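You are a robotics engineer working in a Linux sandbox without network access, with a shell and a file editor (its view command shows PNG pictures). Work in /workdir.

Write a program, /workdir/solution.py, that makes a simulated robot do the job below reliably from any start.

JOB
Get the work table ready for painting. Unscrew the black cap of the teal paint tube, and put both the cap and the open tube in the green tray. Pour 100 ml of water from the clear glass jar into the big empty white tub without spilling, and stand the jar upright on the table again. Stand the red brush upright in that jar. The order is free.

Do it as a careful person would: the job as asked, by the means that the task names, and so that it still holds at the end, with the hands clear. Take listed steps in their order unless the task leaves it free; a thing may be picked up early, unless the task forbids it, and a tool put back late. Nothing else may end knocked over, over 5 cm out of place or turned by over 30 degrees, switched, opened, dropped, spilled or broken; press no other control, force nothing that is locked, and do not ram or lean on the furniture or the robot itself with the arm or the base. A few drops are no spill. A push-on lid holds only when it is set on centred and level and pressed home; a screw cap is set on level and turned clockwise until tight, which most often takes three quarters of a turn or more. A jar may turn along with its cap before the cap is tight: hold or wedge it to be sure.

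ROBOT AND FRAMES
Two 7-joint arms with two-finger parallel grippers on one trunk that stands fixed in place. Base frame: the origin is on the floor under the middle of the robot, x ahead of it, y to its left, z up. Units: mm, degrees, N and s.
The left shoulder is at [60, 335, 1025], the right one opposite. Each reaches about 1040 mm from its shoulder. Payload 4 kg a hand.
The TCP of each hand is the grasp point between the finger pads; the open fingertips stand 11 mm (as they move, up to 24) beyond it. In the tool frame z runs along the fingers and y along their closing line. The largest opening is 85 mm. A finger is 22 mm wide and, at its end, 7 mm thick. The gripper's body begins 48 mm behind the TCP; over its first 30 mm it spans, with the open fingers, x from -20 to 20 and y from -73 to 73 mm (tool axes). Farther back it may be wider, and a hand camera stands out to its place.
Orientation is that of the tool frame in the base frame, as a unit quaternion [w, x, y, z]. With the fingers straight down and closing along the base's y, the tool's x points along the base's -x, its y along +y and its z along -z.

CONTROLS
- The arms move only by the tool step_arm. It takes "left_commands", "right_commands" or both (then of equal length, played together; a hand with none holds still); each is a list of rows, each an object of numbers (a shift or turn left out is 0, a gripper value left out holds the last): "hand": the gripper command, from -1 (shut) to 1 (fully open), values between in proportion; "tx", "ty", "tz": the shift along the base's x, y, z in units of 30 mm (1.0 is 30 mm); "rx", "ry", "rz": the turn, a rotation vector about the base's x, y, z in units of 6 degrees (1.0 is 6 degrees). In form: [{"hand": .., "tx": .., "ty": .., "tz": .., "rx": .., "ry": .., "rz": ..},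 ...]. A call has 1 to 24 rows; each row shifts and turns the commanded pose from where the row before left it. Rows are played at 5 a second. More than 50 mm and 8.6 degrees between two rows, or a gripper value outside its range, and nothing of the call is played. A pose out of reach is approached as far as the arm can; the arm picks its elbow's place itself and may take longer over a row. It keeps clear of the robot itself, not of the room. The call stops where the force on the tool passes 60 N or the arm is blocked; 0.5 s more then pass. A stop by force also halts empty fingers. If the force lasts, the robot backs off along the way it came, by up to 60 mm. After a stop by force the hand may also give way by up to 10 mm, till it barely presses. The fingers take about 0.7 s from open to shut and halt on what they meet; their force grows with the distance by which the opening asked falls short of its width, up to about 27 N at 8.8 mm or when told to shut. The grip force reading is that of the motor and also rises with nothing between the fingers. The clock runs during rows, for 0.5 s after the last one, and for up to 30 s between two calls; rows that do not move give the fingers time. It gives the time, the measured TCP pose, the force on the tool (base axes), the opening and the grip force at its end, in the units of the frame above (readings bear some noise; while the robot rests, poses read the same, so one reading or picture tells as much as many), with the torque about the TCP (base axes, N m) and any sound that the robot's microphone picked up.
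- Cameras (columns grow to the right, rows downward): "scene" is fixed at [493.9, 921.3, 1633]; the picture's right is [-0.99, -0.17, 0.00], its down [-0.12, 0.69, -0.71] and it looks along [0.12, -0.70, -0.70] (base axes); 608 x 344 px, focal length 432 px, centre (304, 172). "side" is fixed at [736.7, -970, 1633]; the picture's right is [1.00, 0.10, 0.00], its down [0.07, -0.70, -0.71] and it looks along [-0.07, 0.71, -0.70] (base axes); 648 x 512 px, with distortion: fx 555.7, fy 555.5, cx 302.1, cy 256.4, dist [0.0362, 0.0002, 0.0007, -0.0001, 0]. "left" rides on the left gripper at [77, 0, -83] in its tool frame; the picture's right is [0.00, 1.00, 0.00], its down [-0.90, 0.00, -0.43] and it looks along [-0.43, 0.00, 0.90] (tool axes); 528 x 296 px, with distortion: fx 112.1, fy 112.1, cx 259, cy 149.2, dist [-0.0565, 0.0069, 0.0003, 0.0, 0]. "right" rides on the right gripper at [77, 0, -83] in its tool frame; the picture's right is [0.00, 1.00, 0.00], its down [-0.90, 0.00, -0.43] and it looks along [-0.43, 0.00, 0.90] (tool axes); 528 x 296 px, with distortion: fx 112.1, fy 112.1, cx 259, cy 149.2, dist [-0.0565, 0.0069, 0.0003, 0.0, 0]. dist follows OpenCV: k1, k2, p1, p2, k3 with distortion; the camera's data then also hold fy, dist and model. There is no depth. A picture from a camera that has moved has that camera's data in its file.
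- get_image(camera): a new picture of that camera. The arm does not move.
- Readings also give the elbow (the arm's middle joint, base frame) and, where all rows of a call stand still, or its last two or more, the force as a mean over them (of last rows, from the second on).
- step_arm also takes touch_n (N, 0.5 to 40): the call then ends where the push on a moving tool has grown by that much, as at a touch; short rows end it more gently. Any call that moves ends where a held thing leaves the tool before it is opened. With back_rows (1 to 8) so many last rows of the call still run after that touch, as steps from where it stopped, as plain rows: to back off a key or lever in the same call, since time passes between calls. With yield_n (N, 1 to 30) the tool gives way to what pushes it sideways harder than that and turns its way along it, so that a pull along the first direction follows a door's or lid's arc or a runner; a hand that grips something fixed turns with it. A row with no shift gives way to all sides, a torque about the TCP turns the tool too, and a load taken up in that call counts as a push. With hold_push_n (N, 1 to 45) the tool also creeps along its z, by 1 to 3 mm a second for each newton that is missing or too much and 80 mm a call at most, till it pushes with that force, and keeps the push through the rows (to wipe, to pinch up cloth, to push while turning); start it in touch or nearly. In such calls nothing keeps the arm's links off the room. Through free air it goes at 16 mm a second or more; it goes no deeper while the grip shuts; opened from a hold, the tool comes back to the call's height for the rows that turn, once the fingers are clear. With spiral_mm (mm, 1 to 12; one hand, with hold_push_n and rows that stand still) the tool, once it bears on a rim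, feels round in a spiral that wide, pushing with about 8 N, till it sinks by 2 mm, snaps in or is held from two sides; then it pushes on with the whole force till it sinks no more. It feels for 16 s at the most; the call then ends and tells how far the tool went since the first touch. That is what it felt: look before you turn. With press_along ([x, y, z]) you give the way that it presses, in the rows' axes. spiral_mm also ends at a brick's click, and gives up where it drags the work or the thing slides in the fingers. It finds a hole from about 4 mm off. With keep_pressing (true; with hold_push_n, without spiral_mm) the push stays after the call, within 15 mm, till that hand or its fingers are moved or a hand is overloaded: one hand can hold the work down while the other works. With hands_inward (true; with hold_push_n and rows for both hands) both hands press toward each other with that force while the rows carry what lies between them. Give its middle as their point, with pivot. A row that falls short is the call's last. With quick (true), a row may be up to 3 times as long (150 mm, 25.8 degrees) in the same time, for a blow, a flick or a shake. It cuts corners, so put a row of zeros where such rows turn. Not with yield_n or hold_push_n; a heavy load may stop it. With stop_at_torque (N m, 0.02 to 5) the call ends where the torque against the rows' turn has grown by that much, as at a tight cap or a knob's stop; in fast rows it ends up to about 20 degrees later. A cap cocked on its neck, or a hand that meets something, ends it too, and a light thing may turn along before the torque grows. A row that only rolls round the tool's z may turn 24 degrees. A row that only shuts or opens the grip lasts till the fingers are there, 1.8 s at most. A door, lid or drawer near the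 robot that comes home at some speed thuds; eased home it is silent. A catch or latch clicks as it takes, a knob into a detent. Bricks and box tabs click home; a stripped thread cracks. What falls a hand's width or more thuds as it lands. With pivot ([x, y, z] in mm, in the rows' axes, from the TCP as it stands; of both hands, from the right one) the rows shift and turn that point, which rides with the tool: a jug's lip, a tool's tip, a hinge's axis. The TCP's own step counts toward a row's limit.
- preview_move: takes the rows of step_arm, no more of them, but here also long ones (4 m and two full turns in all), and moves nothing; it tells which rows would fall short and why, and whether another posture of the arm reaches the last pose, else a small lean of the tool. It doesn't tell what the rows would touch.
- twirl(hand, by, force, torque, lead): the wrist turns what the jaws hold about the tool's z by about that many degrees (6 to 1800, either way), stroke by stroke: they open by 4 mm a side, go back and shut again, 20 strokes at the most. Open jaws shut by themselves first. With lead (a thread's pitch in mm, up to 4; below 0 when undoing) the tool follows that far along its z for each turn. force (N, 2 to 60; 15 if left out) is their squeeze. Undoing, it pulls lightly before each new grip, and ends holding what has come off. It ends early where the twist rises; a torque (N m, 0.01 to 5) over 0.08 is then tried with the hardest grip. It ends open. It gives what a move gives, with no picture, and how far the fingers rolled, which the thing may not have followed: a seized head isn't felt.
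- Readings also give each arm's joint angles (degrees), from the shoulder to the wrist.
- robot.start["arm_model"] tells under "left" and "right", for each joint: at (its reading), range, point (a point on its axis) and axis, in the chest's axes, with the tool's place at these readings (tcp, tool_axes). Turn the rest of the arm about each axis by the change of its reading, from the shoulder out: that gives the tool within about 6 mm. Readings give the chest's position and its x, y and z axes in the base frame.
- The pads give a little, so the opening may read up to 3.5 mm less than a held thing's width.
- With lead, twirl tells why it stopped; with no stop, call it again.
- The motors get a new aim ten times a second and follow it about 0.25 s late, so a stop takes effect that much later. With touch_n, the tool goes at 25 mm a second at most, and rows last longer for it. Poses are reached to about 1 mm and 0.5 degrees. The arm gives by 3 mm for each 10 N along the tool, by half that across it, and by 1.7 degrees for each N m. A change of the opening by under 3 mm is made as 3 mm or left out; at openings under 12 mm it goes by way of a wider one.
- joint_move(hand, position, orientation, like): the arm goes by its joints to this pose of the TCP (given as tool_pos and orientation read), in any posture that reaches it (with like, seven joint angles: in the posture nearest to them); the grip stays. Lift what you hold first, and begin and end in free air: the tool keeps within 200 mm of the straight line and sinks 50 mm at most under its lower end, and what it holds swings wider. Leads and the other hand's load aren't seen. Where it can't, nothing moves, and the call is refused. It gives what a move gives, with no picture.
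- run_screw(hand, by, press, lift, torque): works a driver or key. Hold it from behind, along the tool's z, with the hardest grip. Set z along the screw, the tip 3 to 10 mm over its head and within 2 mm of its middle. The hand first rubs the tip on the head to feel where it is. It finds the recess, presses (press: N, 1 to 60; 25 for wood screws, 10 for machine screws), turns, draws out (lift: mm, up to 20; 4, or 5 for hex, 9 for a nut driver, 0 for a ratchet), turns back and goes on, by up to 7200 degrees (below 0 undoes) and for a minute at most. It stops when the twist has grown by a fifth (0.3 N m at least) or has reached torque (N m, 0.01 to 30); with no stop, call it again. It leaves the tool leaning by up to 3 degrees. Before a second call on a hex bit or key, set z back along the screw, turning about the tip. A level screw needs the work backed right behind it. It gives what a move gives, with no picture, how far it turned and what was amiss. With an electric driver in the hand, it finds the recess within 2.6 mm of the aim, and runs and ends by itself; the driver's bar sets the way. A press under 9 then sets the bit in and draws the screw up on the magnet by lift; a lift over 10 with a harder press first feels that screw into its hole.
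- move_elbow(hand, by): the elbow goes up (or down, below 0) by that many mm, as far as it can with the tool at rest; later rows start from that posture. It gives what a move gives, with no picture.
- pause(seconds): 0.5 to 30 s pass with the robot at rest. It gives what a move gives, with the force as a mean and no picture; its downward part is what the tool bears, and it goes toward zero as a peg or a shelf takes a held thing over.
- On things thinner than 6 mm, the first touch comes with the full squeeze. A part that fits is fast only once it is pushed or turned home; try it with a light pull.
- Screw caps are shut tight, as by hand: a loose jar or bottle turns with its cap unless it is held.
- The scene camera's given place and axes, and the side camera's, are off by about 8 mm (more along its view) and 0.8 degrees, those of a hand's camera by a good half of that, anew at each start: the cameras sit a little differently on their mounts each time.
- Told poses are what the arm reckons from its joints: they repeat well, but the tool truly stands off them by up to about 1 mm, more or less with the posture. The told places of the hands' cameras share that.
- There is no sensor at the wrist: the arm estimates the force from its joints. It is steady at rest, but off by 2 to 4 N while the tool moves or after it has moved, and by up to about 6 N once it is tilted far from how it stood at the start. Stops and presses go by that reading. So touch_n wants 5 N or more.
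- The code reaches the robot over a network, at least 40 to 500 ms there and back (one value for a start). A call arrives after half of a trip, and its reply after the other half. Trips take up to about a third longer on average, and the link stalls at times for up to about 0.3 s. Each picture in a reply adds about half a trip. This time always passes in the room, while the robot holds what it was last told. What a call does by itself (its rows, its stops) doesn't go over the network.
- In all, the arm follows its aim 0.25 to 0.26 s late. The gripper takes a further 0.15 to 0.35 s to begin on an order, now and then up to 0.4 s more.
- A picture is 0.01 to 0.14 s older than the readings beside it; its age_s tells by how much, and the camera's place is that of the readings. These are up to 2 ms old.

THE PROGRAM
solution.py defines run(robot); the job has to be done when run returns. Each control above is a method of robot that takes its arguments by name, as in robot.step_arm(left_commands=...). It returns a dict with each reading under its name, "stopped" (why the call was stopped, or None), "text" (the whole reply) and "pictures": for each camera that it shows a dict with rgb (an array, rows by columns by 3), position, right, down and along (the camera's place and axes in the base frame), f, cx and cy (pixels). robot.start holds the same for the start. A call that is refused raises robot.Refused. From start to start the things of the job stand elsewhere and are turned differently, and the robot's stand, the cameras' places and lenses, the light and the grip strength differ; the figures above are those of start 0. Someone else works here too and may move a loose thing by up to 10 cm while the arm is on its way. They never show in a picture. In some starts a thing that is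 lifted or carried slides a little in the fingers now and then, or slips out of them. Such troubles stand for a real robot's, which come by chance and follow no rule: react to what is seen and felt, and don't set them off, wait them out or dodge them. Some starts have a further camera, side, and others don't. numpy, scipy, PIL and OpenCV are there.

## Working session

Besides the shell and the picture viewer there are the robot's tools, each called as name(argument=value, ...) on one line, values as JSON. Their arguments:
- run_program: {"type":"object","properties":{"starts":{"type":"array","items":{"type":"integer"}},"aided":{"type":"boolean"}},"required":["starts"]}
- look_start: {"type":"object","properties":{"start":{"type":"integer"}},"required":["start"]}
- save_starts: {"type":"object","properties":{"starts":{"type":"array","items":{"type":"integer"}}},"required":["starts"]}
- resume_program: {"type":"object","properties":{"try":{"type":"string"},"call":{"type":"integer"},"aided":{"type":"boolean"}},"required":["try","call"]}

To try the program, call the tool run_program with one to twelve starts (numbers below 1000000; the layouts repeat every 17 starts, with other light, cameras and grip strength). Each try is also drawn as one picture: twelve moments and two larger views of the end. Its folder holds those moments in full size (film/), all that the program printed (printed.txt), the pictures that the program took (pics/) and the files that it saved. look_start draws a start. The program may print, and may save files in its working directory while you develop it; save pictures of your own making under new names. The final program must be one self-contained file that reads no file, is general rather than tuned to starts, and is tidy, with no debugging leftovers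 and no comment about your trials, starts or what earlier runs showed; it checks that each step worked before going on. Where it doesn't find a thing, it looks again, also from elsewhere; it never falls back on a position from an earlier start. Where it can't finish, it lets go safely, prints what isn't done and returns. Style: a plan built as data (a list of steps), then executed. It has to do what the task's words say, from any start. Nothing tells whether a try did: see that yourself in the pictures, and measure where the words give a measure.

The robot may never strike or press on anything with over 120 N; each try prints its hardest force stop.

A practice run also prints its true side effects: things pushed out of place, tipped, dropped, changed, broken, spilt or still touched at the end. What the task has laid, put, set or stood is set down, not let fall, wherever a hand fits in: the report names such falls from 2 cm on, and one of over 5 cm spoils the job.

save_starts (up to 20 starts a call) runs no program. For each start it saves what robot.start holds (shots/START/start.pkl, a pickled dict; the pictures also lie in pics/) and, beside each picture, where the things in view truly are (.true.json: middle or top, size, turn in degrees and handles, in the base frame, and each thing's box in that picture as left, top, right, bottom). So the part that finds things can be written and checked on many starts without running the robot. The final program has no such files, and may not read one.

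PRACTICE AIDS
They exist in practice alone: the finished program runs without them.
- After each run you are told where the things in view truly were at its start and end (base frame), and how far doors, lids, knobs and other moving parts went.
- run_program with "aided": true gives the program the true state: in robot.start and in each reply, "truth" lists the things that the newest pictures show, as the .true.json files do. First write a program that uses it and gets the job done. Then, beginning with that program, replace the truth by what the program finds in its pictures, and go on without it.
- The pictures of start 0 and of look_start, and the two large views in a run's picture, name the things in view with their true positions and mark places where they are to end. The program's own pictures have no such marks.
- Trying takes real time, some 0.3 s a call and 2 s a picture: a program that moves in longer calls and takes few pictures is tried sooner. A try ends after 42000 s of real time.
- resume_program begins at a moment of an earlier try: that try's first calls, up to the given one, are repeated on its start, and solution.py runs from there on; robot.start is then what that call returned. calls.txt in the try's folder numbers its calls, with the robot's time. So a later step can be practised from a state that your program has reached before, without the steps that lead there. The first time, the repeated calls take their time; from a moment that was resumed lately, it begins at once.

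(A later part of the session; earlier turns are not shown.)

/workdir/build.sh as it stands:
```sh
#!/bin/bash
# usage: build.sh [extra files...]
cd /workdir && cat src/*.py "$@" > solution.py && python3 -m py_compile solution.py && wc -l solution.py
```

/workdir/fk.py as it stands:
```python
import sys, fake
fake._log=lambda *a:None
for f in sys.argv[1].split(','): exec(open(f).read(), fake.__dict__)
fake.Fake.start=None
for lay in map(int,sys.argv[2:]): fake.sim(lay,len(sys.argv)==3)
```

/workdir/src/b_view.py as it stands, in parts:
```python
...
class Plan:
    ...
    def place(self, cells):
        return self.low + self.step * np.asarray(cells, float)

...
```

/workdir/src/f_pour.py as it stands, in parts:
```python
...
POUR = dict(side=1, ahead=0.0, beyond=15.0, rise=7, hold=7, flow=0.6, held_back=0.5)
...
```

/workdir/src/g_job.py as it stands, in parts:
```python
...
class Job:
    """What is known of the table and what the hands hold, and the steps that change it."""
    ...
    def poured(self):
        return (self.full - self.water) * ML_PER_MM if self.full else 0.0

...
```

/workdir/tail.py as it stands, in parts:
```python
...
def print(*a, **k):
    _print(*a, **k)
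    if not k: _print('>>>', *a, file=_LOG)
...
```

```bash
cd /workdir && cat > exp2.py <<'EOF'


_TUBS = {0:(586,449,639,29),1:(549,371,586,105),2:(509,223,598,27),3:(438,331,394,-48),4:(457,330,393,131),5:(520,421,553,78),6:(546,357,571,166),7:(459,375,408,55),8:(491,415,450,69),9:(540,248,461,20),10:(489,226,510,12),11:(491,379,534,36),12:(481,307,482,45),13:(505,253,443,-92),14:(502,377,447,158),15:(505,364,491,35),16:(496,474,552,233)}
_OUT = [False]
_survey0 = Job.survey
def _survey(self):
    _survey0(self)
    me = np.r_[self.things['tub'].place[:2], self.things['jar'].place[:2]]
    lay = min(_TUBS, key=lambda k: np.linalg.norm(me - _TUBS[k]))
    _OUT[0] = lay in (0, 3, 6, 9); POUR['beyond'] = 0.0 if lay in (2, 5, 8, 11) else 15.0
    print('layout', lay, 'outside', _OUT[0], 'beyond', POUR['beyond'])
_pp0 = pouring_pose
def pouring_pose(held, tub, tilt):
    return _pp0(held, tub._replace(place=tub.place + [40, -260, 0]) if _OUT[0] else tub, tilt)
_tipx = Job.tip
def _tip2(self, track):
    print('water %.2f track' % self.water, np.round(track, 1), 'held', self.loads['right'].held.place); _tipx(self, track)
Job.tip = _tip2
_gauge0 = Job.gauge
def _gauge(self, pose, backs):
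    for k in range(2 if backs[0] == 0 else 1):
        try: _gauge0(self, pose, backs)
        except Setback as e: print('gauge failed', e)
        print('gauge %.2f q %.2f given %.1f' % (self.water, self.things['jar'].quality, self.poured()))
Job.gauge = _gauge
PLAN[0] = PLAN[0]._replace(action=_survey)
PLAN = [s._replace(attempts=2) if s.action in (Job.stand_jar, Job.stand_brush) else s for s in PLAN if s.action is not Job.top_up]
EOF
python3 fk.py exp2.py 0 1 2 3 6 9 16 | cut -c1-420; ./build.sh tail.py exp2.py
```

```text
L0 t175 wet50 layout 0 outside True beyond 15.0|gauge 63.00 q 1.00 given 0.0|water 63.00 track [35. 38. 42. 46. 50. 55. 59. 63. 65. 65. 65. 65. 65. 65. 65. 61. 53. 45. 37. 29. 21. 17.] held [-38.   0.  19.]|The job is done.  l-hand/tray:6@open_fingers<put_in_tray
L1 t175 wet50 layout 1 outside False beyond 15.0|gauge 63.00 q 1.00 given 0.0|water 63.00 track [35. 38. 42. 46. 50. 55. 59. 63. 65. 65. 65. 65. 65. 65. 65. 61. 53. 45. 37. 29. 21. 17.] held [-38.   0.  19.]|The job is done.  l-hand/tray:6@open_fingers<put_in_tray
L2 t175 wet50 layout 2 outside False beyond 0.0|gauge 63.00 q 1.00 given 0.0|water 63.00 track [35. 38. 42. 46. 50. 55. 59. 63. 65. 65. 65. 65. 65. 65. 65. 61. 53. 45. 37. 29. 21. 17.] held [-38.   0.  19.]|The job is done.  l-hand/tray:7@open_fingers<put_in_tray
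L3 t178 wet51 layout 3 outside True beyond 15.0|gauge 63.00 q 1.00 given 0.0|water 63.00 track [35. 38. 42. 46. 50. 55. 59. 63. 65. 65. 65. 65. 65. 65. 65. 61. 53. 45. 37. 29. 21. 17.] held [-38.   0.  19.]|The job is done.  l-hand/tray:6@open_fingers<put_in_tray l/jump:8@lower_brush<stand_brush
L6 t174 wet50 layout 6 outside True beyond 15.0|gauge 63.00 q 1.00 given 0.0|water 63.00 track [35. 38. 42. 46. 50. 55. 59. 63. 65. 65. 65. 65. 65. 65. 65. 61. 53. 45. 37. 29. 21. 17.] held [-38.   0.  19.]|The job is done.  l-hand/tray:6@open_fingers<put_in_tray
L9 t178 wet51 layout 9 outside True beyond 15.0|gauge 63.00 q 1.00 given 0.0|water 63.00 track [35. 38. 42. 46. 50. 55. 59. 63. 65. 65. 65. 65. 65. 65. 65. 61. 53. 45. 37. 29. 21. 17.] held [-38.   0.  19.]|The job is done.  l-hand/tray:3@open_fingers<put_in_tray l/jump:1@lower_brush<stand_brush
L16 t178 wet50 layout 16 outside False beyond 15.0|gauge 63.00 q 1.00 given 0.0|water 63.00 track [35. 38. 42. 46. 50. 55. 59. 63. 65. 65. 65. 65. 65. 65. 65. 61. 53. 45. 37. 29. 21. 17.] held [-38.   0.  19.]|The job is done.  l-hand/tray:6@open_fingers<put_in_tray
1656 solution.py
```

run_program(starts=[85,86,87,88,89,90,91,101,93,94,95,96], aided=true)

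```text
start 85: the program ran to its end; ended at 208 s after 98 calls; force stops 0; side effects: spilled 120 ml or g; something was spilt; picture: runs/014_start85/film.png
truly, at the start (base frame, mm): paint tube middle [637.0, -127.0, 754.0], turned 90.0 degrees; letter tray middle [830.0, -310.0, 757.0], turned 90.0 degrees; rinsing jar middle [639.0, 29.0, 790.0], turned 139.0 degrees; mixing tub middle [586.0, 449.0, 819.0], turned -42.0 degrees; work table top [850.0, 0.0, 740.0], turned 0.0 degrees; flat brush middle [921.0, 70.0, 855.0], turned 110.0 degrees
truly, at the end (base frame, mm): paint tube middle [822.0, -309.0, 758.0], turned 87.0 degrees; letter tray middle [831.0, -310.0, 757.0], turned 90.0 degrees; rinsing jar middle [637.0, 29.0, 790.0], turned 142.0 degrees; mixing tub middle [586.0, 449.0, 819.0], turned -42.0 degrees; work table top [850.0, 0.0, 740.0], turned 0.0 degrees; flat brush middle [654.0, 0.0, 850.0], turned 52.0 degrees; gesso pot lid middle [760.0, 108.0, 789.0], turned -90.0 degrees; yellow paint pot lid middle [765.0, -80.0, 789.0], turned -90.0 degrees; gesso pot middle [760.0, 108.0, 766.0], turned -90.0 degrees; tube cap middle [775.0, -237.0, 756.0], turned -105.0 degrees; green paint pot lid middle [800.0, 12.0, 789.0], turned -90.0 degrees; yellow paint pot middle [765.0, -80.0, 766.0], turned -90.0 degrees; varnish pot lid middle [795.0, 210.0, 789.0], turned -90.0 degrees; green paint pot middle [800.0, 12.0, 766.0], turned -90.0 degrees; varnish pot middle [795.0, 210.0, 766.0], turned -90.0 degrees; brush pot middle [895.0, 60.0, 792.0], turned 0.0 degrees
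truly, parts that move: small spray bottle trigger turns from 0 (shut) to 20 (open) degrees: -0 at the start, -0 to -0 on the way, -0 at the end
layout 0 outside True beyond 15.0
gauge 60.83 q 0.20 given 0.0
water 60.83 track [37.  39.1 43.4 47.6 51.8 56.  60.3 64.5 66.6 66.6 66.6 66.6 66.6 66.6 66.6 62.6 54.6 46.6 38.6 30.6 22.6 18.6] held [-37.5   0.2  13.6]
gauge 32.06 q 0.22 given 120.4
gauge 34.56 q 0.20 given 110.0
The jar has given 110 ml.
The brush leans in the jar by 14 degrees.
The job is done.

start 86: the program ran to its end; ended at 240 s after 98 calls; force stops 0; side effects: none; picture: runs/014_start86/film.png
truly, at the start (base frame, mm): paint tube middle [587.0, -127.0, 754.0], turned 90.0 degrees; letter tray middle [780.0, -310.0, 757.0], turned 90.0 degrees; rinsing jar middle [586.0, 105.0, 790.0], turned 121.0 degrees; mixing tub middle [549.0, 371.0, 819.0], turned -61.0 degrees; work table top [800.0, 0.0, 740.0], turned 0.0 degrees; flat brush middle [871.0, 70.0, 855.0], turned 110.0 degrees; tube cap middle [640.0, -73.0, 760.0], turned 90.0 degrees; yellow paint pot lid middle [715.0, -80.0, 789.0], turned -90.0 degrees
truly, at the end (base frame, mm): paint tube middle [780.0, -342.0, 758.0], turned 92.0 degrees; letter tray middle [780.0, -311.0, 757.0], turned 90.0 degrees; rinsing jar middle [597.0, 104.0, 790.0], turned 120.0 degrees; mixing tub middle [549.0, 371.0, 819.0], turned -61.0 degrees; work table top [800.0, 0.0, 740.0], turned 0.0 degrees; flat brush middle [617.0, 78.0, 851.0], turned 50.0 degrees; yellow paint pot lid middle [715.0, -80.0, 789.0], turned -90.0 degrees; yellow paint pot middle [715.0, -80.0, 766.0], turned -90.0 degrees; gesso pot lid middle [710.0, 108.0, 789.0], turned -90.0 degrees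; green paint pot lid middle [750.0, 12.0, 789.0], turned -90.0 degrees; tube cap middle [726.0, -222.0, 756.0], turned -112.0 degrees; varnish pot lid middle [745.0, 210.0, 789.0], turned -90.0 degrees; gesso pot middle [710.0, 108.0, 766.0], turned -90.0 degrees; green paint pot middle [750.0, 12.0, 766.0], turned -90.0 degrees; varnish pot middle [745.0, 210.0, 766.0], turned -90.0 degrees; sponge middle [735.0, 320.0, 756.0]
truly, parts that move: small spray bottle trigger turns from 0 (shut) to 20 (open) degrees: -0 at the start, -0 to -0 on the way, -0 at the end
layout 1 outside False beyond 15.0
gauge 62.77 q 0.28 given 0.0
water 62.77 track [35.6 37.7 42.  46.2 50.5 54.8 59.1 63.3 65.5 65.5 65.5 65.5 65.5 65.5 65.5 61.5 53.5 45.5 37.5 29.5 21.5 17.5] held [-37.7  -0.5  23.2]
gauge 36.22 q 0.30 given 111.1
gauge 35.55 q 0.30 given 113.9
The jar has given 114 ml.
The brush leans in the jar by 9 degrees.
The job is done.

start 87: the program ran to its end; ended at 209 s after 98 calls; force stops 0; side effects: none; picture: runs/014_start87/film.png
truly, at the start (base frame, mm): paint tube middle [587.0, -127.0, 754.0], turned 90.0 degrees; letter tray middle [720.0, -381.0, 757.0], turned -174.0 degrees; rinsing jar middle [598.0, 27.0, 790.0], turned 143.0 degrees; mixing tub middle [509.0, 223.0, 819.0], turned 93.0 degrees; work table top [800.0, 0.0, 740.0], turned 0.0 degrees; flat brush middle [871.0, 70.0, 855.0], turned 110.0 degrees
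truly, at the end (base frame, mm): paint tube middle [719.0, -409.0, 758.0], turned 73.0 degrees; letter tray middle [721.0, -382.0, 757.0], turned -174.0 degrees; rinsing jar middle [633.0, 28.0, 790.0], turned 143.0 degrees; mixing tub middle [509.0, 223.0, 819.0], turned 93.0 degrees; work table top [800.0, 0.0, 740.0], turned 0.0 degrees; flat brush middle [648.0, 0.0, 852.0], turned 50.0 degrees; gesso pot lid middle [710.0, 108.0, 789.0], turned -90.0 degrees; yellow paint pot lid middle [715.0, -80.0, 789.0], turned -90.0 degrees; tube cap middle [636.0, -323.0, 756.0], turned -121.0 degrees; gesso pot middle [710.0, 108.0, 766.0], turned -90.0 degrees; green paint pot lid middle [750.0, 12.0, 789.0], turned -90.0 degrees; yellow paint pot middle [715.0, -80.0, 766.0], turned -90.0 degrees; varnish pot lid middle [745.0, 210.0, 789.0], turned -90.0 degrees; green paint pot middle [750.0, 12.0, 766.0], turned -90.0 degrees; varnish pot middle [745.0, 210.0, 766.0], turned -90.0 degrees; brush pot middle [846.0, 60.0, 792.0], turned 2.0 degrees
truly, parts that move: small spray bottle trigger turns from 0 (shut) to 20 (open) degrees: -0 at the start, -0 to -0 on the way, -0 at the end
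layout 2 outside False beyond 0.0
gauge 63.51 q 0.30 given 0.0
water 63.51 track [35.  37.1 41.4 45.7 50.  54.3 58.6 62.9 65.  65.  65.  65.  65.  65.  65.  61.  53.  45.  37.  29.  21.  17. ] held [-36.4   0.1  14.4]
gauge 37.90 q 0.37 given 107.2
gauge 37.97 q 0.37 given 106.9
The jar has given 107 ml.
The brush leans in the jar by 5 degrees.
The job is done.

start 88: the program ran to its end; ended at 203 s after 110 calls; force stops 0; side effects: spilled 106 ml or g; something was spilt; picture: runs/014_start88/film.png
truly, at the start (base frame, mm): paint tube middle [537.0, -177.0, 754.0], turned 90.0 degrees; letter tray middle [602.0, -429.0, 757.0], turned 170.0 degrees; rinsing jar middle [394.0, -48.0, 790.0], turned -169.0 degrees; mixing tub middle [438.0, 331.0, 819.0], turned -100.0 degrees; work table top [750.0, -50.0, 740.0], turned 0.0 degrees; flat brush middle [821.0, 20.0, 855.0], turned 110.0 degrees
truly, at the end (base frame, mm): paint tube middle [615.0, -424.0, 758.0], turned 72.0 degrees; letter tray middle [602.0, -430.0, 757.0], turned 170.0 degrees; rinsing jar middle [431.0, -48.0, 790.0], turned -172.0 degrees; mixing tub middle [438.0, 331.0, 819.0], turned -100.0 degrees; work table top [750.0, -50.0, 740.0], turned 0.0 degrees; flat brush middle [451.0, -67.0, 835.0], turned 49.0 degrees; yellow paint pot lid middle [665.0, -130.0, 789.0], turned -90.0 degrees; tube cap middle [518.0, -382.0, 756.0], turned -134.0 degrees; yellow paint pot middle [665.0, -130.0, 766.0], turned -90.0 degrees; green paint pot lid middle [700.0, -38.0, 789.0], turned -90.0 degrees; green paint pot middle [700.0, -38.0, 766.0], turned -90.0 degrees; gesso pot lid middle [660.0, 58.0, 789.0], turned -90.0 degrees; gesso pot middle [660.0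, 58.0, 766.0], turned -90.0 degrees; brush pot middle [795.0, 10.0, 792.0], turned 0.0 degrees; varnish pot lid middle [695.0, 160.0, 789.0], turned -90.0 degrees; varnish pot middle [695.0, 160.0, 766.0], turned -90.0 degrees
truly, parts that move: small spray bottle trigger turns from 0 (shut) to 20 (open) degrees: -0 at the start, -0 to -0 on the way, -0 at the end
layout 3 outside True beyond 15.0
gauge 63.54 q 0.45 given 0.0
water 63.54 track [35.  37.1 41.4 45.7 50.  54.3 58.6 62.9 65.  65.  65.  65.  65.  65.  65.  61.  53.  45.  37.  29.  21.  17. ] held [-37.7  -0.   17.1]
gauge 38.37 q 0.18 given 105.4
gauge 38.82 q 0.17 given 103.5
The jar has given 103 ml.
The brush leans in the jar by 38 degrees.
The brush leans in the jar by 18 degrees.
The job is done.

start 89: the program ran to its end; ended at 174 s after 98 calls; force stops 0; side effects: none; picture: runs/014_start89/film.png
truly, at the start (base frame, mm): paint tube middle [537.0, -77.0, 754.0], turned 90.0 degrees; letter tray middle [583.0, -356.0, 757.0], turned -154.0 degrees; rinsing jar middle [393.0, 131.0, 790.0], turned -57.0 degrees; mixing tub middle [457.0, 330.0, 819.0], turned -126.0 degrees; work table top [750.0, 50.0, 740.0], turned 0.0 degrees; flat brush middle [821.0, 120.0, 855.0], turned 110.0 degrees
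truly, at the end (base frame, mm): paint tube middle [594.0, -395.0, 758.0], turned 72.0 degrees; letter tray middle [583.0, -357.0, 757.0], turned -154.0 degrees; rinsing jar middle [428.0, 131.0, 790.0], turned -56.0 degrees; mixing tub middle [457.0, 330.0, 819.0], turned -126.0 degrees; work table top [750.0, 50.0, 740.0], turned 0.0 degrees; flat brush middle [448.0, 104.0, 851.0], turned 51.0 degrees; yellow paint pot lid middle [665.0, -30.0, 789.0], turned -90.0 degrees; yellow paint pot middle [665.0, -30.0, 766.0], turned -90.0 degrees; green paint pot lid middle [700.0, 62.0, 789.0], turned -90.0 degrees; green paint pot middle [700.0, 62.0, 766.0], turned -90.0 degrees; gesso pot lid middle [660.0, 158.0, 789.0], turned -90.0 degrees; tube cap middle [497.0, -328.0, 756.0], turned -116.0 degrees; gesso pot middle [660.0, 158.0, 766.0], turned -90.0 degrees; brush pot middle [795.0, 110.0, 792.0], turned 0.0 degrees; varnish pot lid middle [695.0, 260.0, 789.0], turned -90.0 degrees; varnish pot middle [695.0, 260.0, 766.0], turned -90.0 degrees
truly, parts that move: small spray bottle trigger turns from 0 (shut) to 20 (open) degrees: -0 at the start, -0 to -0 on the way, -0 at the end
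layout 4 outside False beyond 15.0
gauge 64.29 q 0.49 given 0.0
water 64.29 track [34.4 36.5 40.8 45.2 49.5 53.8 58.1 62.4 64.6 64.6 64.6 64.6 64.6 64.6 64.6 60.6 52.6 44.6 36.6 28.6 20.6 16.6] held [-36.6  -0.1  15.6]
gauge 38.29 q 0.32 given 108.8
gauge 37.47 q 0.34 given 112.3
The jar has given 112 ml.
The brush leans in the jar by 6 degrees.
The job is done.

start 90: the program ran to its end; ended at 190 s after 98 calls; force stops 0; side effects: none; picture: runs/014_start90/film.png
truly, at the start (base frame, mm): paint tube middle [587.0, -127.0, 754.0], turned 90.0 degrees; letter tray middle [716.0, -448.0, 757.0], turned -169.0 degrees; rinsing jar middle [553.0, 78.0, 790.0], turned 23.0 degrees; mixing tub middle [520.0, 421.0, 819.0], turned 126.0 degrees; work table top [800.0, 0.0, 740.0], turned 0.0 degrees; flat brush middle [871.0, 70.0, 855.0], turned 110.0 degrees; gesso pot lid middle [710.0, 108.0, 789.0], turned -90.0 degrees; tube cap middle [640.0, -73.0, 760.0], turned 90.0 degrees; gesso pot middle [710.0, 108.0, 766.0], turned -90.0 degrees; varnish pot lid middle [745.0, 210.0, 789.0], turned -90.0 degrees
truly, at the end (base frame, mm): paint tube middle [715.0, -471.0, 758.0], turned 75.0 degrees; letter tray middle [717.0, -449.0, 757.0], turned -169.0 degrees; rinsing jar middle [587.0, 79.0, 790.0], turned 24.0 degrees; mixing tub middle [520.0, 421.0, 819.0], turned 126.0 degrees; work table top [800.0, 0.0, 740.0], turned 0.0 degrees; flat brush middle [609.0, 54.0, 850.0], turned 49.0 degrees; yellow paint pot lid middle [715.0, -80.0, 789.0], turned -90.0 degrees; yellow paint pot middle [715.0, -80.0, 766.0], turned -90.0 degrees; gesso pot lid middle [710.0, 108.0, 789.0], turned -90.0 degrees; green paint pot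 lid middle [750.0, 12.0, 789.0], turned -90.0 degrees; gesso pot middle [710.0, 108.0, 766.0], turned -90.0 degrees; varnish pot lid middle [745.0, 210.0, 789.0], turned -90.0 degrees; green paint pot middle [750.0, 12.0, 766.0], turned -90.0 degrees; varnish pot middle [745.0, 210.0, 766.0], turned -90.0 degrees; sponge middle [735.0, 320.0, 756.0]; small spray bottle trigger middle [880.0, 274.0, 920.0], turned to -0.0 degrees (shut 0.0, open 20.0)
truly, parts that move: small spray bottle trigger turns from 0 (shut) to 20 (open) degrees: -0 at the start, -0 to -0 on the way, -0 at the end; softbox switch turns from -9 (shut) to 9 (open) degrees: 9 at the start, 9 to 9 on the way, 9 at the end
layout 5 outside False beyond 0.0
gauge 62.50 q 0.31 given 0.0
water 62.50 track [35.8 37.9 42.2 46.4 50.7 55.  59.2 63.5 65.6 65.6 65.6 65.6 65.6 65.6 65.6 61.6 53.6 45.6 37.6 29.6 21.6 17.6] held [-38.5   1.2  20. ]
gauge 36.46 q 0.24 given 109.0
gauge 36.20 q 0.23 given 110.1
The jar has given 110 ml.
The brush leans in the jar by 13 degrees.
The job is done.

start 91: the program ran to its end; ended at 182 s after 99 calls; force stops 0; side effects: spilled 108 ml or g; something was spilt; picture: runs/014_start91/film.png
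truly, at the start (base frame, mm): paint tube middle [587.0, -77.0, 754.0], turned 90.0 degrees; letter tray middle [780.0, -260.0, 757.0], turned 90.0 degrees; rinsing jar middle [571.0, 166.0, 790.0], turned -1.0 degrees; mixing tub middle [546.0, 357.0, 819.0], turned 173.0 degrees; work table top [800.0, 50.0, 740.0], turned 0.0 degrees; flat brush middle [871.0, 120.0, 855.0], turned 110.0 degrees
truly, at the end (base frame, mm): paint tube middle [778.0, -288.0, 758.0], turned 92.0 degrees; letter tray middle [780.0, -260.0, 757.0], turned 90.0 degrees; rinsing jar middle [595.0, 165.0, 790.0], turned 2.0 degrees; mixing tub middle [546.0, 357.0, 819.0], turned 173.0 degrees; work table top [800.0, 50.0, 740.0], turned 0.0 degrees; flat brush middle [613.0, 137.0, 851.0], turned 44.0 degrees; yellow paint pot lid middle [715.0, -30.0, 789.0], turned -90.0 degrees; yellow paint pot middle [715.0, -30.0, 766.0], turned -90.0 degrees; gesso pot lid middle [710.0, 158.0, 789.0], turned -90.0 degrees; tube cap middle [733.0, -169.0, 756.0], turned -102.0 degrees; varnish pot lid middle [745.0, 260.0, 789.0], turned -90.0 degrees; green paint pot lid middle [750.0, 62.0, 789.0], turned -90.0 degrees; gesso pot middle [710.0, 158.0, 766.0], turned -90.0 degrees; varnish pot middle [745.0, 260.0, 766.0], turned -90.0 degrees; green paint pot middle [750.0, 62.0, 766.0], turned -90.0 degrees; sponge middle [735.0, 370.0, 756.0]
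truly, parts that move: small spray bottle trigger turns from 0 (shut) to 20 (open) degrees: -0 at the start, -0 to -0 on the way, -0 at the end
layout 6 outside True beyond 15.0
gauge 63.05 q 0.33 given 0.0
water 63.05 track [35.4 37.5 41.8 46.1 50.3 54.6 58.9 63.2 65.3 65.3 65.3 65.3 65.3 65.3 65.3 61.3 53.3 45.3 37.3 29.3 21.3 17.3] held [-32.5   0.6  18. ]
gauge 37.66 q 0.24 given 106.3
gauge 37.95 q 0.24 given 105.1
The jar has given 105 ml.
The brush leans in the jar by 12 degrees.
The job is done.

start 101: the program ran to its end; ended at 190 s after 98 calls; force stops 0; side effects: none; picture: runs/014_start101/film.png
truly, at the start (base frame, mm): paint tube middle [587.0, -77.0, 754.0], turned 90.0 degrees; letter tray middle [679.0, -382.0, 757.0], turned -91.0 degrees; rinsing jar middle [552.0, 233.0, 790.0], turned 118.0 degrees; mixing tub middle [496.0, 474.0, 819.0], turned -39.0 degrees; work table top [800.0, 50.0, 740.0], turned 0.0 degrees; flat brush middle [871.0, 120.0, 855.0], turned 110.0 degrees
truly, at the end (base frame, mm): paint tube middle [675.0, -407.0, 758.0], turned 87.0 degrees; letter tray middle [679.0, -382.0, 757.0], turned -91.0 degrees; rinsing jar middle [589.0, 234.0, 790.0], turned 116.0 degrees; mixing tub middle [496.0, 474.0, 819.0], turned -39.0 degrees; work table top [800.0, 50.0, 740.0], turned 0.0 degrees; flat brush middle [612.0, 210.0, 851.0], turned 52.0 degrees; yellow paint pot lid middle [715.0, -30.0, 789.0], turned -90.0 degrees; yellow paint pot middle [715.0, -30.0, 766.0], turned -90.0 degrees; varnish pot lid middle [745.0, 260.0, 789.0], turned -90.0 degrees; green paint pot lid middle [750.0, 62.0, 789.0], turned -90.0 degrees; tube cap middle [628.0, -292.0, 756.0], turned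 -112.0 degrees; gesso pot lid middle [710.0, 158.0, 789.0], turned -90.0 degrees; varnish pot middle [745.0, 260.0, 766.0], turned -90.0 degrees; green paint pot middle [750.0, 62.0, 766.0], turned -90.0 degrees; sponge middle [735.0, 370.0, 756.0]; gesso pot middle [710.0, 158.0, 766.0], turned -90.0 degrees
truly, parts that move: small spray bottle trigger turns from 0 (shut) to 20 (open) degrees: -0 at the start, -0 to -0 on the way, -0 at the end; softbox switch turns from -9 (shut) to 9 (open) degrees: 9 at the start, 9 to 9 on the way, 9 at the end
layout 16 outside False beyond 15.0
gauge 63.17 q 0.35 given 0.0
water 63.17 track [35.3 37.4 41.7 46.  50.2 54.5 58.8 63.1 65.2 65.2 65.2 65.2 65.2 65.2 65.2 61.2 53.2 45.2 37.2 29.2 21.2 17.2] held [-40.1  -0.7  20.6]
gauge 30.62 q 0.33 given 136.2
gauge 29.99 q 0.32 given 138.9
The jar has given 139 ml.
The brush leans in the jar by 12 degrees.
The job is done.

start 93: the program ran to its end; ended at 184 s after 98 calls; force stops 0; side effects: none; picture: runs/014_start93/film.png
truly, at the start (base frame, mm): paint tube middle [587.0, -127.0, 754.0], turned 90.0 degrees; letter tray middle [780.0, -310.0, 757.0], turned 90.0 degrees; rinsing jar middle [450.0, 69.0, 790.0], turned 73.0 degrees; mixing tub middle [491.0, 415.0, 819.0], turned 115.0 degrees; work table top [800.0, 0.0, 740.0], turned 0.0 degrees; flat brush middle [871.0, 70.0, 855.0], turned 110.0 degrees
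truly, at the end (base frame, mm): paint tube middle [779.0, -344.0, 758.0], turned 91.0 degrees; letter tray middle [780.0, -310.0, 757.0], turned 90.0 degrees; rinsing jar middle [486.0, 69.0, 790.0], turned 73.0 degrees; mixing tub middle [491.0, 415.0, 819.0], turned 115.0 degrees; work table top [800.0, 0.0, 740.0], turned 0.0 degrees; flat brush middle [502.0, 41.0, 851.0], turned 52.0 degrees; yellow paint pot lid middle [715.0, -80.0, 789.0], turned -90.0 degrees; yellow paint pot middle [715.0, -80.0, 766.0], turned -90.0 degrees; tube cap middle [724.0, -221.0, 756.0], turned -117.0 degrees; green paint pot lid middle [750.0, 12.0, 789.0], turned -90.0 degrees; green paint pot middle [750.0, 12.0, 766.0], turned -90.0 degrees; gesso pot lid middle [710.0, 108.0, 789.0], turned -90.0 degrees; gesso pot middle [710.0, 108.0, 766.0], turned -90.0 degrees; varnish pot lid middle [745.0, 210.0, 789.0], turned -90.0 degrees; brush pot middle [845.0, 60.0, 792.0], turned 0.0 degrees; varnish pot middle [745.0, 210.0, 766.0], turned -90.0 degrees
truly, parts that move: small spray bottle trigger turns from 0 (shut) to 20 (open) degrees: -0 at the start, -0 to -0 on the way, -0 at the end
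layout 8 outside False beyond 0.0
gauge 62.48 q 0.40 given 0.0
water 62.48 track [35.8 37.9 42.2 46.4 50.7 55.  59.2 63.5 65.6 65.6 65.6 65.6 65.6 65.6 65.6 61.6 53.6 45.6 37.6 29.6 21.6 17.6] held [-36.8  -0.8  18.3]
gauge 37.18 q 0.27 given 105.9
gauge 37.05 q 0.29 given 106.4
The jar has given 106 ml.
The brush leans in the jar by 7 degrees.
The job is done.

start 94: the program ran to its end; ended at 220 s after 122 calls; force stops 0; side effects: spilled 102 ml or g; something was spilt; picture: runs/014_start94/film.png
truly, at the start (base frame, mm): paint tube middle [587.0, -177.0, 754.0], turned 90.0 degrees; letter tray middle [780.0, -360.0, 757.0], turned 90.0 degrees; rinsing jar middle [461.0, 20.0, 790.0], turned 23.0 degrees; mixing tub middle [540.0, 248.0, 819.0], turned -51.0 degrees; work table top [800.0, -50.0, 740.0], turned 0.0 degrees; flat brush middle [871.0, 20.0, 855.0], turned 110.0 degrees; gesso pot lid middle [710.0, 58.0, 789.0], turned -90.0 degrees; varnish pot lid middle [745.0, 160.0, 789.0], turned -90.0 degrees; gesso pot middle [710.0, 58.0, 766.0], turned -90.0 degrees
truly, at the end (base frame, mm): paint tube middle [771.0, -395.0, 758.0], turned 87.0 degrees; letter tray middle [781.0, -361.0, 757.0], turned 90.0 degrees; rinsing jar middle [497.0, 22.0, 790.0], turned 25.0 degrees; mixing tub middle [540.0, 248.0, 819.0], turned -51.0 degrees; work table top [800.0, -50.0, 740.0], turned 0.0 degrees; flat brush middle [516.0, 2.0, 835.0], turned 50.0 degrees; yellow paint pot lid middle [715.0, -130.0, 789.0], turned -90.0 degrees; yellow paint pot middle [715.0, -130.0, 766.0], turned -90.0 degrees; tube cap middle [728.0, -276.0, 756.0], turned -123.0 degrees; green paint pot lid middle [750.0, -38.0, 789.0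], turned -90.0 degrees; green paint pot middle [750.0, -38.0, 766.0], turned -90.0 degrees; gesso pot lid middle [710.0, 58.0, 789.0], turned -90.0 degrees; gesso pot middle [710.0, 58.0, 766.0], turned -90.0 degrees; varnish pot lid middle [745.0, 160.0, 789.0], turned -90.0 degrees; varnish pot middle [745.0, 160.0, 766.0], turned -90.0 degrees; brush pot middle [847.0, 10.0, 792.0], turned 3.0 degrees
truly, parts that move: small spray bottle trigger turns from 0 (shut) to 20 (open) degrees: -0 at the start, -0 to -0 on the way, -0 at the end
layout 9 outside True beyond 15.0
gauge 63.70 q 0.32 given 0.0
water 63.70 track [34.8 37.  41.3 45.6 49.9 54.2 58.5 62.8 64.9 64.9 64.9 64.9 64.9 64.9 64.9 60.9 52.9 44.9 36.9 28.9 20.9 16.9] held [-42.2   0.8  18.5]
gauge 41.74 q 0.24 given 91.9
gauge 41.63 q 0.24 given 92.4
The jar has given 92 ml.
The brush leans in the jar by 36 degrees.
The brush leans in the jar by 36 degrees.
The brush leans in the jar by 36 degrees.
The job is done.

start 95: the program ran to its end; ended at 185 s after 98 calls; force stops 0; side effects: none; picture: runs/014_start95/film.png
truly, at the start (base frame, mm): paint tube middle [587.0, -127.0, 754.0], turned 90.0 degrees; letter tray middle [693.0, -433.0, 757.0], turned 18.0 degrees; rinsing jar middle [510.0, 12.0, 790.0], turned 94.0 degrees; mixing tub middle [489.0, 226.0, 819.0], turned -72.0 degrees; work table top [800.0, 0.0, 740.0], turned 0.0 degrees; flat brush middle [871.0, 70.0, 855.0], turned 110.0 degrees; tube cap middle [640.0, -73.0, 760.0], turned 90.0 degrees
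truly, at the end (base frame, mm): paint tube middle [705.0, -455.0, 758.0], turned 73.0 degrees; letter tray middle [694.0, -434.0, 757.0], turned 18.0 degrees; rinsing jar middle [546.0, 12.0, 790.0], turned 94.0 degrees; mixing tub middle [489.0, 226.0, 819.0], turned -72.0 degrees; work table top [800.0, 0.0, 740.0], turned 0.0 degrees; flat brush middle [565.0, -16.0, 851.0], turned 61.0 degrees; yellow paint pot lid middle [715.0, -80.0, 789.0], turned -90.0 degrees; yellow paint pot middle [715.0, -80.0, 766.0], turned -90.0 degrees; gesso pot lid middle [710.0, 108.0, 789.0], turned -90.0 degrees; tube cap middle [632.0, -397.0, 756.0], turned -113.0 degrees; gesso pot middle [710.0, 108.0, 766.0], turned -90.0 degrees; green paint pot lid middle [750.0, 12.0, 789.0], turned -90.0 degrees; green paint pot middle [750.0, 12.0, 766.0], turned -90.0 degrees; varnish pot lid middle [745.0, 210.0, 789.0], turned -90.0 degrees; varnish pot middle [745.0, 210.0, 766.0], turned -90.0 degrees; brush pot middle [845.0, 60.0, 792.0], turned 0.0 degrees
truly, parts that move: small spray bottle trigger turns from 0 (shut) to 20 (open) degrees: -0 at the start, -0 to -0 on the way, -0 at the end; softbox switch turns from -9 (shut) to 9 (open) degrees: 9 at the start, 9 to 9 on the way, 9 at the end
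layout 10 outside False beyond 15.0
gauge 62.75 q 0.39 given 0.0
water 62.75 track [35.6 37.7 42.  46.3 50.5 54.8 59.1 63.3 65.5 65.5 65.5 65.5 65.5 65.5 65.5 61.5 53.5 45.5 37.5 29.5 21.5 17.5] held [-38.8  -0.2  19.9]
gauge 37.13 q 0.30 given 107.3
gauge 36.89 q 0.31 given 108.2
The jar has given 108 ml.
The brush leans in the jar by 11 degrees.
The job is done.

start 96: the program ran to its end; ended at 183 s after 98 calls; force stops 0; side effects: none; picture: runs/014_start96/film.png
truly, at the start (base frame, mm): paint tube middle [537.0, -177.0, 754.0], turned 90.0 degrees; letter tray middle [667.0, -410.0, 757.0], turned 2.0 degrees; rinsing jar middle [534.0, 36.0, 790.0], turned -72.0 degrees; mixing tub middle [491.0, 379.0, 819.0], turned 47.0 degrees; work table top [750.0, -50.0, 740.0], turned 0.0 degrees; flat brush middle [821.0, 20.0, 855.0], turned 110.0 degrees
truly, at the end (base frame, mm): paint tube middle [682.0, -422.0, 758.0], turned 74.0 degrees; letter tray middle [668.0, -411.0, 757.0], turned 2.0 degrees; rinsing jar middle [546.0, 36.0, 790.0], turned -72.0 degrees; mixing tub middle [491.0, 379.0, 819.0], turned 48.0 degrees; work table top [750.0, -50.0, 740.0], turned 0.0 degrees; flat brush middle [562.0, 8.0, 851.0], turned 64.0 degrees; yellow paint pot lid middle [665.0, -130.0, 789.0], turned -90.0 degrees; yellow paint pot middle [665.0, -130.0, 766.0], turned -90.0 degrees; green paint pot lid middle [700.0, -38.0, 789.0], turned -90.0 degrees; gesso pot lid middle [660.0, 58.0, 789.0], turned -90.0 degrees; green paint pot middle [700.0, -38.0, 766.0], turned -90.0 degrees; varnish pot lid middle [695.0, 160.0, 789.0], turned -90.0 degrees; gesso pot middle [660.0, 58.0, 766.0], turned -90.0 degrees; tube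 cap middle [576.0, -370.0, 756.0], turned -117.0 degrees; varnish pot middle [695.0, 160.0, 766.0], turned -90.0 degrees; brush pot middle [795.0, 10.0, 792.0], turned 0.0 degrees
truly, parts that move: small spray bottle trigger turns from 0 (shut) to 20 (open) degrees: -0 at the start, -0 to -0 on the way, -0 at the end
layout 11 outside False beyond 0.0
gauge 63.36 q 0.34 given 0.0
water 63.36 track [35.1 37.3 41.5 45.8 50.1 54.4 58.7 63.  65.1 65.1 65.1 65.1 65.1 65.1 65.1 61.1 53.1 45.1 37.1 29.1 21.1 17.1] held [-36.2   0.2  16.6]
gauge 37.57 q 0.37 given 107.9
gauge 37.82 q 0.36 given 106.9
The jar has given 107 ml.
The brush leans in the jar by 12 degrees.
The job is done.
```

```bash
cd /workdir; cat lg.py; python3 lg.py 014_start101 "take_jar|gauge|pour|tip|stand_jar|held_jar" 60 | cut -c1-250
```

```text
import sys,re
# usage: lg.py run from_pattern [nlines] [occurrence]
L=open(sys.argv[1]+'/log.txt').read().split('\n'); pat=sys.argv[2]; n=int(sys.argv[3]) if len(sys.argv)>3 else 40
idx=[i for i,l in enumerate(L) if re.search(pat,l)]; i=idx[int(sys.argv[4]) if len(sys.argv)>4 else 0]
for l in L[i:i+n]:
    l=re.sub(r' +',' ',l).replace('[ ','[').replace(' ]',']').replace('look<look<','').replace('move<','').replace('<stand_brush','').replace(' h0.0 r90.0','')
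    l=re.sub(r' \d\.\d\ds$','',l); l=re.sub(r' g\d+ F\[[^]]*\]','',l) if 'STOP' not in l else l
    l=l.replace('stopped in row','row').replace('the force on the tool changed by as much as was asked','touch')
    print(l[:170])Traceback (most recent call last):
  File "/workdir/lg.py", line 3, in <module>
    L=open(sys.argv[1]+'/log.txt').read().split('\n'); pat=sys.argv[2]; n=int(sys.argv[3]) if len(sys.argv)>3 else 40
      ~~~~^^^^^^^^^^^^^^^^^^^^^^^^
FileNotFoundError: [Errno 2] No such file or directory: '014_start101/log.txt'
```

View /workdir/runs/014_start101/film.png

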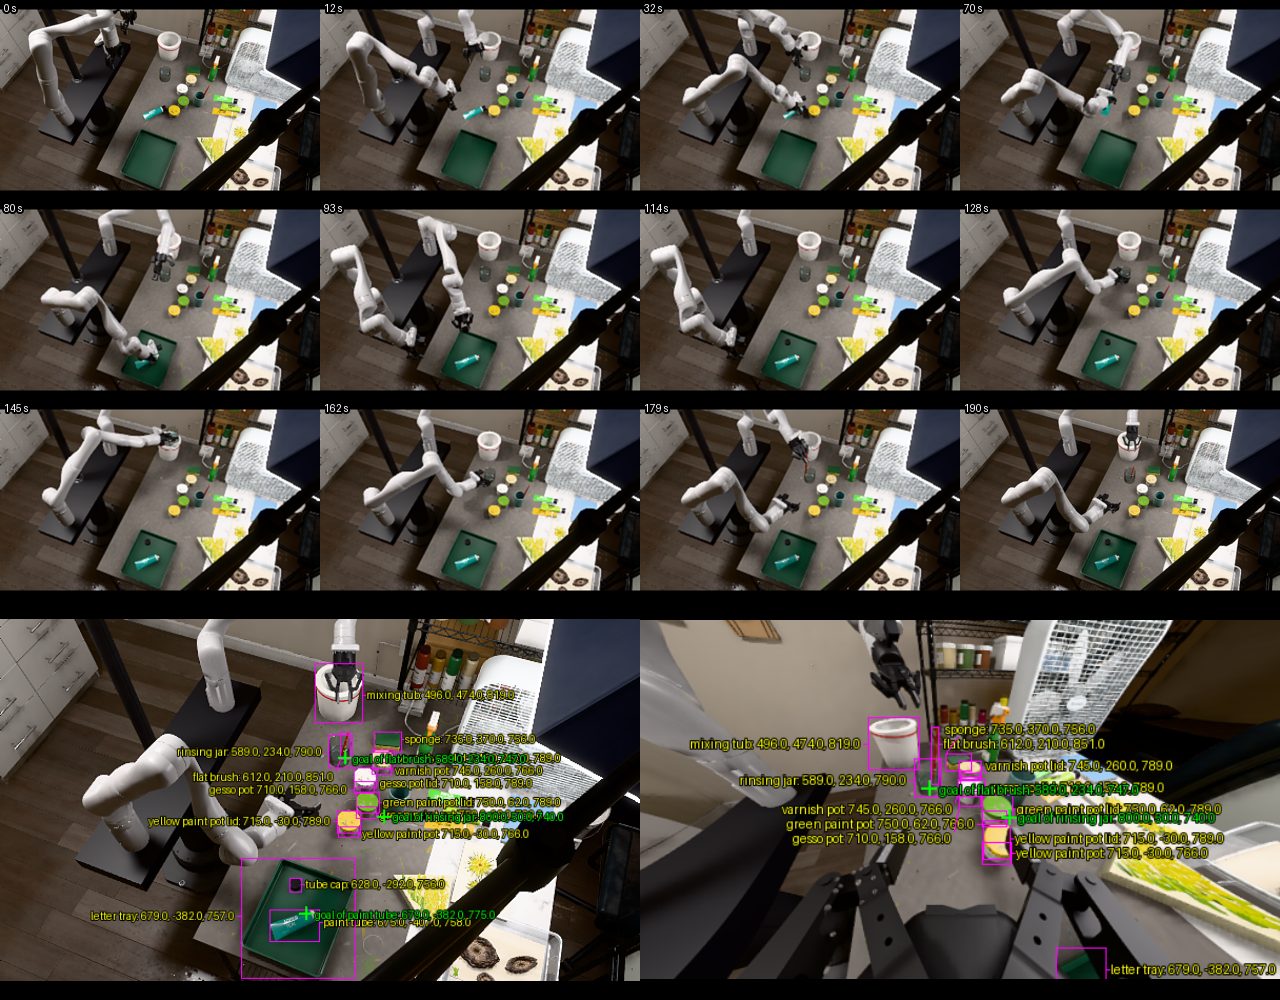

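```bash
cd /workdir && python3 lg.py runs/014_start101 "grasp<take_jar" 26; echo; for s in 85 86 87 88 89 90 91 93 94 95 96 101; do echo -n "$s "; grep -B1 -E "rows2[0-9] tip" runs/014_start$s/log.txt | sed -E 's/ +/ /g; s/move<tip<pour|tip<pour//; s/rows[0-9]+//' | tr '\n' '|' | cut -c1-230; echo; done
```

```text
61 t130.1 rows4 feel<grasp<take_jar r[551 231 783] w84.8 q[42 67 4 98 28 -57 -11] 
62 t132.1 rows1 grip<grasp<take_jar r[551 231 783] w77.6 q[42 67 4 98 28 -57 -11] 
63 t136.2 rows14 pour r[514 458 1007] w77.6 q[61 55 3 64 24 -10 -25] 
64 img right see_held_jar jar[516 460 1014]/0
 find_held_jar [516.1 463.1 962.5] q0.49
65 img left pour 
 find_tub [496. 472.1 740.] q0.82
>>> water 63.17 track [35.3 37.4 41.7 46. 50.2 54.5 58.8 63.1 65.2 65.2 65.2 65.2 65.2 65.2 65.2 61.2 53.2 45.2 37.2 29.2 21.2 17.2] held [-40.1 -0.7 20.6]
66 t138.9 rows8 tip<_tip2 r[536 444 973] w77.2 q[82 64 43 68 9 -16 -10] 
67 t144.5 rows21 tip<_tip2<pour r[529 448 970] w77.2 q[72 59 24 67 16 -15 -18] 
68 t148.1 rows15 stand_jar r[587 231 834] w77.2 q[38 62 2 94 35 -50 -17] 
69 t150.4 rows8 feel<set_down<stand_jar r[588 230 797] w77.2 q[38 66 2 92 34 -52 -15] 
70 t152.7 rows10 feel<set_down<stand_jar r[588 231 785] w77.2 g41 F[-4 0 -2] q[38 68 2 92 33 -53 -14] STOP row 9 (right hand): touch; the commanded pose now lies on the r
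71 t153.8 rows1 grip<open_fingers<stand_jar r[587 230 784] w85.2 q[38 68 2 92 33 -53 -14] 
72 t155.2 rows4 feel<gauge<_gauge r[588 230 801] w85.2 q[38 65 2 93 34 -52 -14] 
73 img right gauge jar[589 234 790]/0
74 t157.2 rows6 feel<gauge<_gauge r[575 205 811] w85.2 q[36 63 2 98 35 -55 -13] 
75 img right gauge 
 gauge_jar [591.5 239.2 740.] q0.33 w30.6
>>> gauge 30.62 q 0.33 given 136.2
76 t159.5 rows6 feel<gauge<_gauge r[586 230 801] w85.2 q[37 66 1 93 34 -52 -14] 
77 img right gauge 
78 t161.6 rows6 feel<gauge<_gauge r[576 206 811] w85.2 q[37 63 3 98 34 -55 -14] 
79 img right gauge 
 gauge_jar [591.4 239.6 740.] q0.32 w30.0
>>> gauge 29.99 q 0.32 given 138.9

85 66 t149.4  move<tip<_tip2 r[662 150 969] w78.3 g28 F[ 0 0 -3] q[ 72 54 47 102 4 -37 -2] |67 t154.4  tip<_tip2<pour r[654 158 965] w78.3 g28 F[ 2 -1 -3] q[ 64 49 35 101 10 -37 -13] |

86 66 t172.1  move<tip<_tip2 r[584 339 972] w78.8 g34 F[-2 0 -6] q[ 74 56 33 83 -4 -26 12] |67 t177.5  tip<_tip2<pour r[575 344 968] w78.8 g35 F[-3 0 -5] q[ 65 52 19 83 3 -24 1] |

87 66 t153.7  move<tip<_tip2 r[560 180 969] w78.8 g24 F[-2 0 -4] q[ 59 42 13 112 -9 -46 32] |67 t158.6  tip<_tip2<pour r[552 188 963] w78.8 g25 F[0 1 0] q[ 50 41 3 111 -3 -43 18] |

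88 66 t139.5  move<tip<_tip2 r[510 31 971] w77.2 g27 F[ 2 1 -4] q[ 58 36 18 138 -9 -65 27] |67 t144.3  tip<_tip2<pour r[501 39 965] w77.2 g27 F[ 1 1 -4] q[ 50 33 12 138 0 -61 11] |

89 66 t128.2  move<tip<_tip2 r[502 306 968] w78.8 g22 F[-1 0 -5] q[ 77 48 27 100 -6 -36 19] |67 t133.0  tip<_tip2<pour r[491 312 964] w78.8 g21 F[-1 -1 -4] q[ 68 46 16 100 1 -35 5] |

90 66 t138.0  move<tip<_tip2 r[569 382 971] w78.8 g43 F[-1 -3 -4] q[ 73 58 30 77 -4 -23 15] |67 t143.0  tip<_tip2<pour r[561 388 968] w78.8 g43 F[-1 -2 -4] q[ 64 55 14 76 1 -20 6] |

91 66 t132.7  move<tip<_tip2 r[615 53 966] w78.7 g37 F[ 3 0 -4] q[ 54 41 20 120 -8 -51 26] |67 t137.5  tip<_tip2<pour r[607 63 962] w78.7 g36 F[ 3 0 -3] q[ 46 39 12 120 -1 -49 11] |

93 66 t134.1  move<tip<_tip2 r[545 382 970] w77.9 g30 F[ 1 -1 -3] q[ 78 58 35 80 0 -24 8] |67 t139.7  tip<_tip2<pour r[535 388 964] w77.9 g31 F[ 2 -2 -2] q[ 67 54 18 80 6 -24 -2] |

94 66 t139.3  move<tip<_tip2 r[604 -52 975] w77.2 g23 F[-2 -1 -5] q[ 54 38 28 132 -6 -57 21] |67 t144.2  tip<_tip2<pour r[600 -44 970] w77.2 g23 F[-2 -1 -5] q[ 45 35 20 131 2 -54 5] |

95 66 t135.6  move<tip<_tip2 r[525 195 972] w77.3 g38 F[ 2 2 -2] q[ 71 43 25 115 -8 -46 24] |67 t140.4  tip<_tip2<pour r[517 200 968] w77.3 g38 F[0 0 0] q[ 61 40 14 114 -1 -44 9] |

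96 66 t132.2  move<tip<_tip2 r[545 345 970] w78.8 g41 F[ 1 -1 -5] q[ 71 52 22 88 -9 -30 25] |67 t136.9  tip<_tip2<pour r[534 350 963] w78.8 g42 F[ 0 0 -3] q[ 62 50 9 87 -2 -27 12] |

101 66 t138.9  move<tip<_tip2 r[536 444 973] w77.2 g42 F[-3 0 -6] q[ 82 64 43 68 9 -16 -10] |67 t144.5  tip<_tip2<pour r[529 448 970] w77.2 g41 F[-3 1 -4] q[ 72 59 24 67 16 -15 -18] |
```

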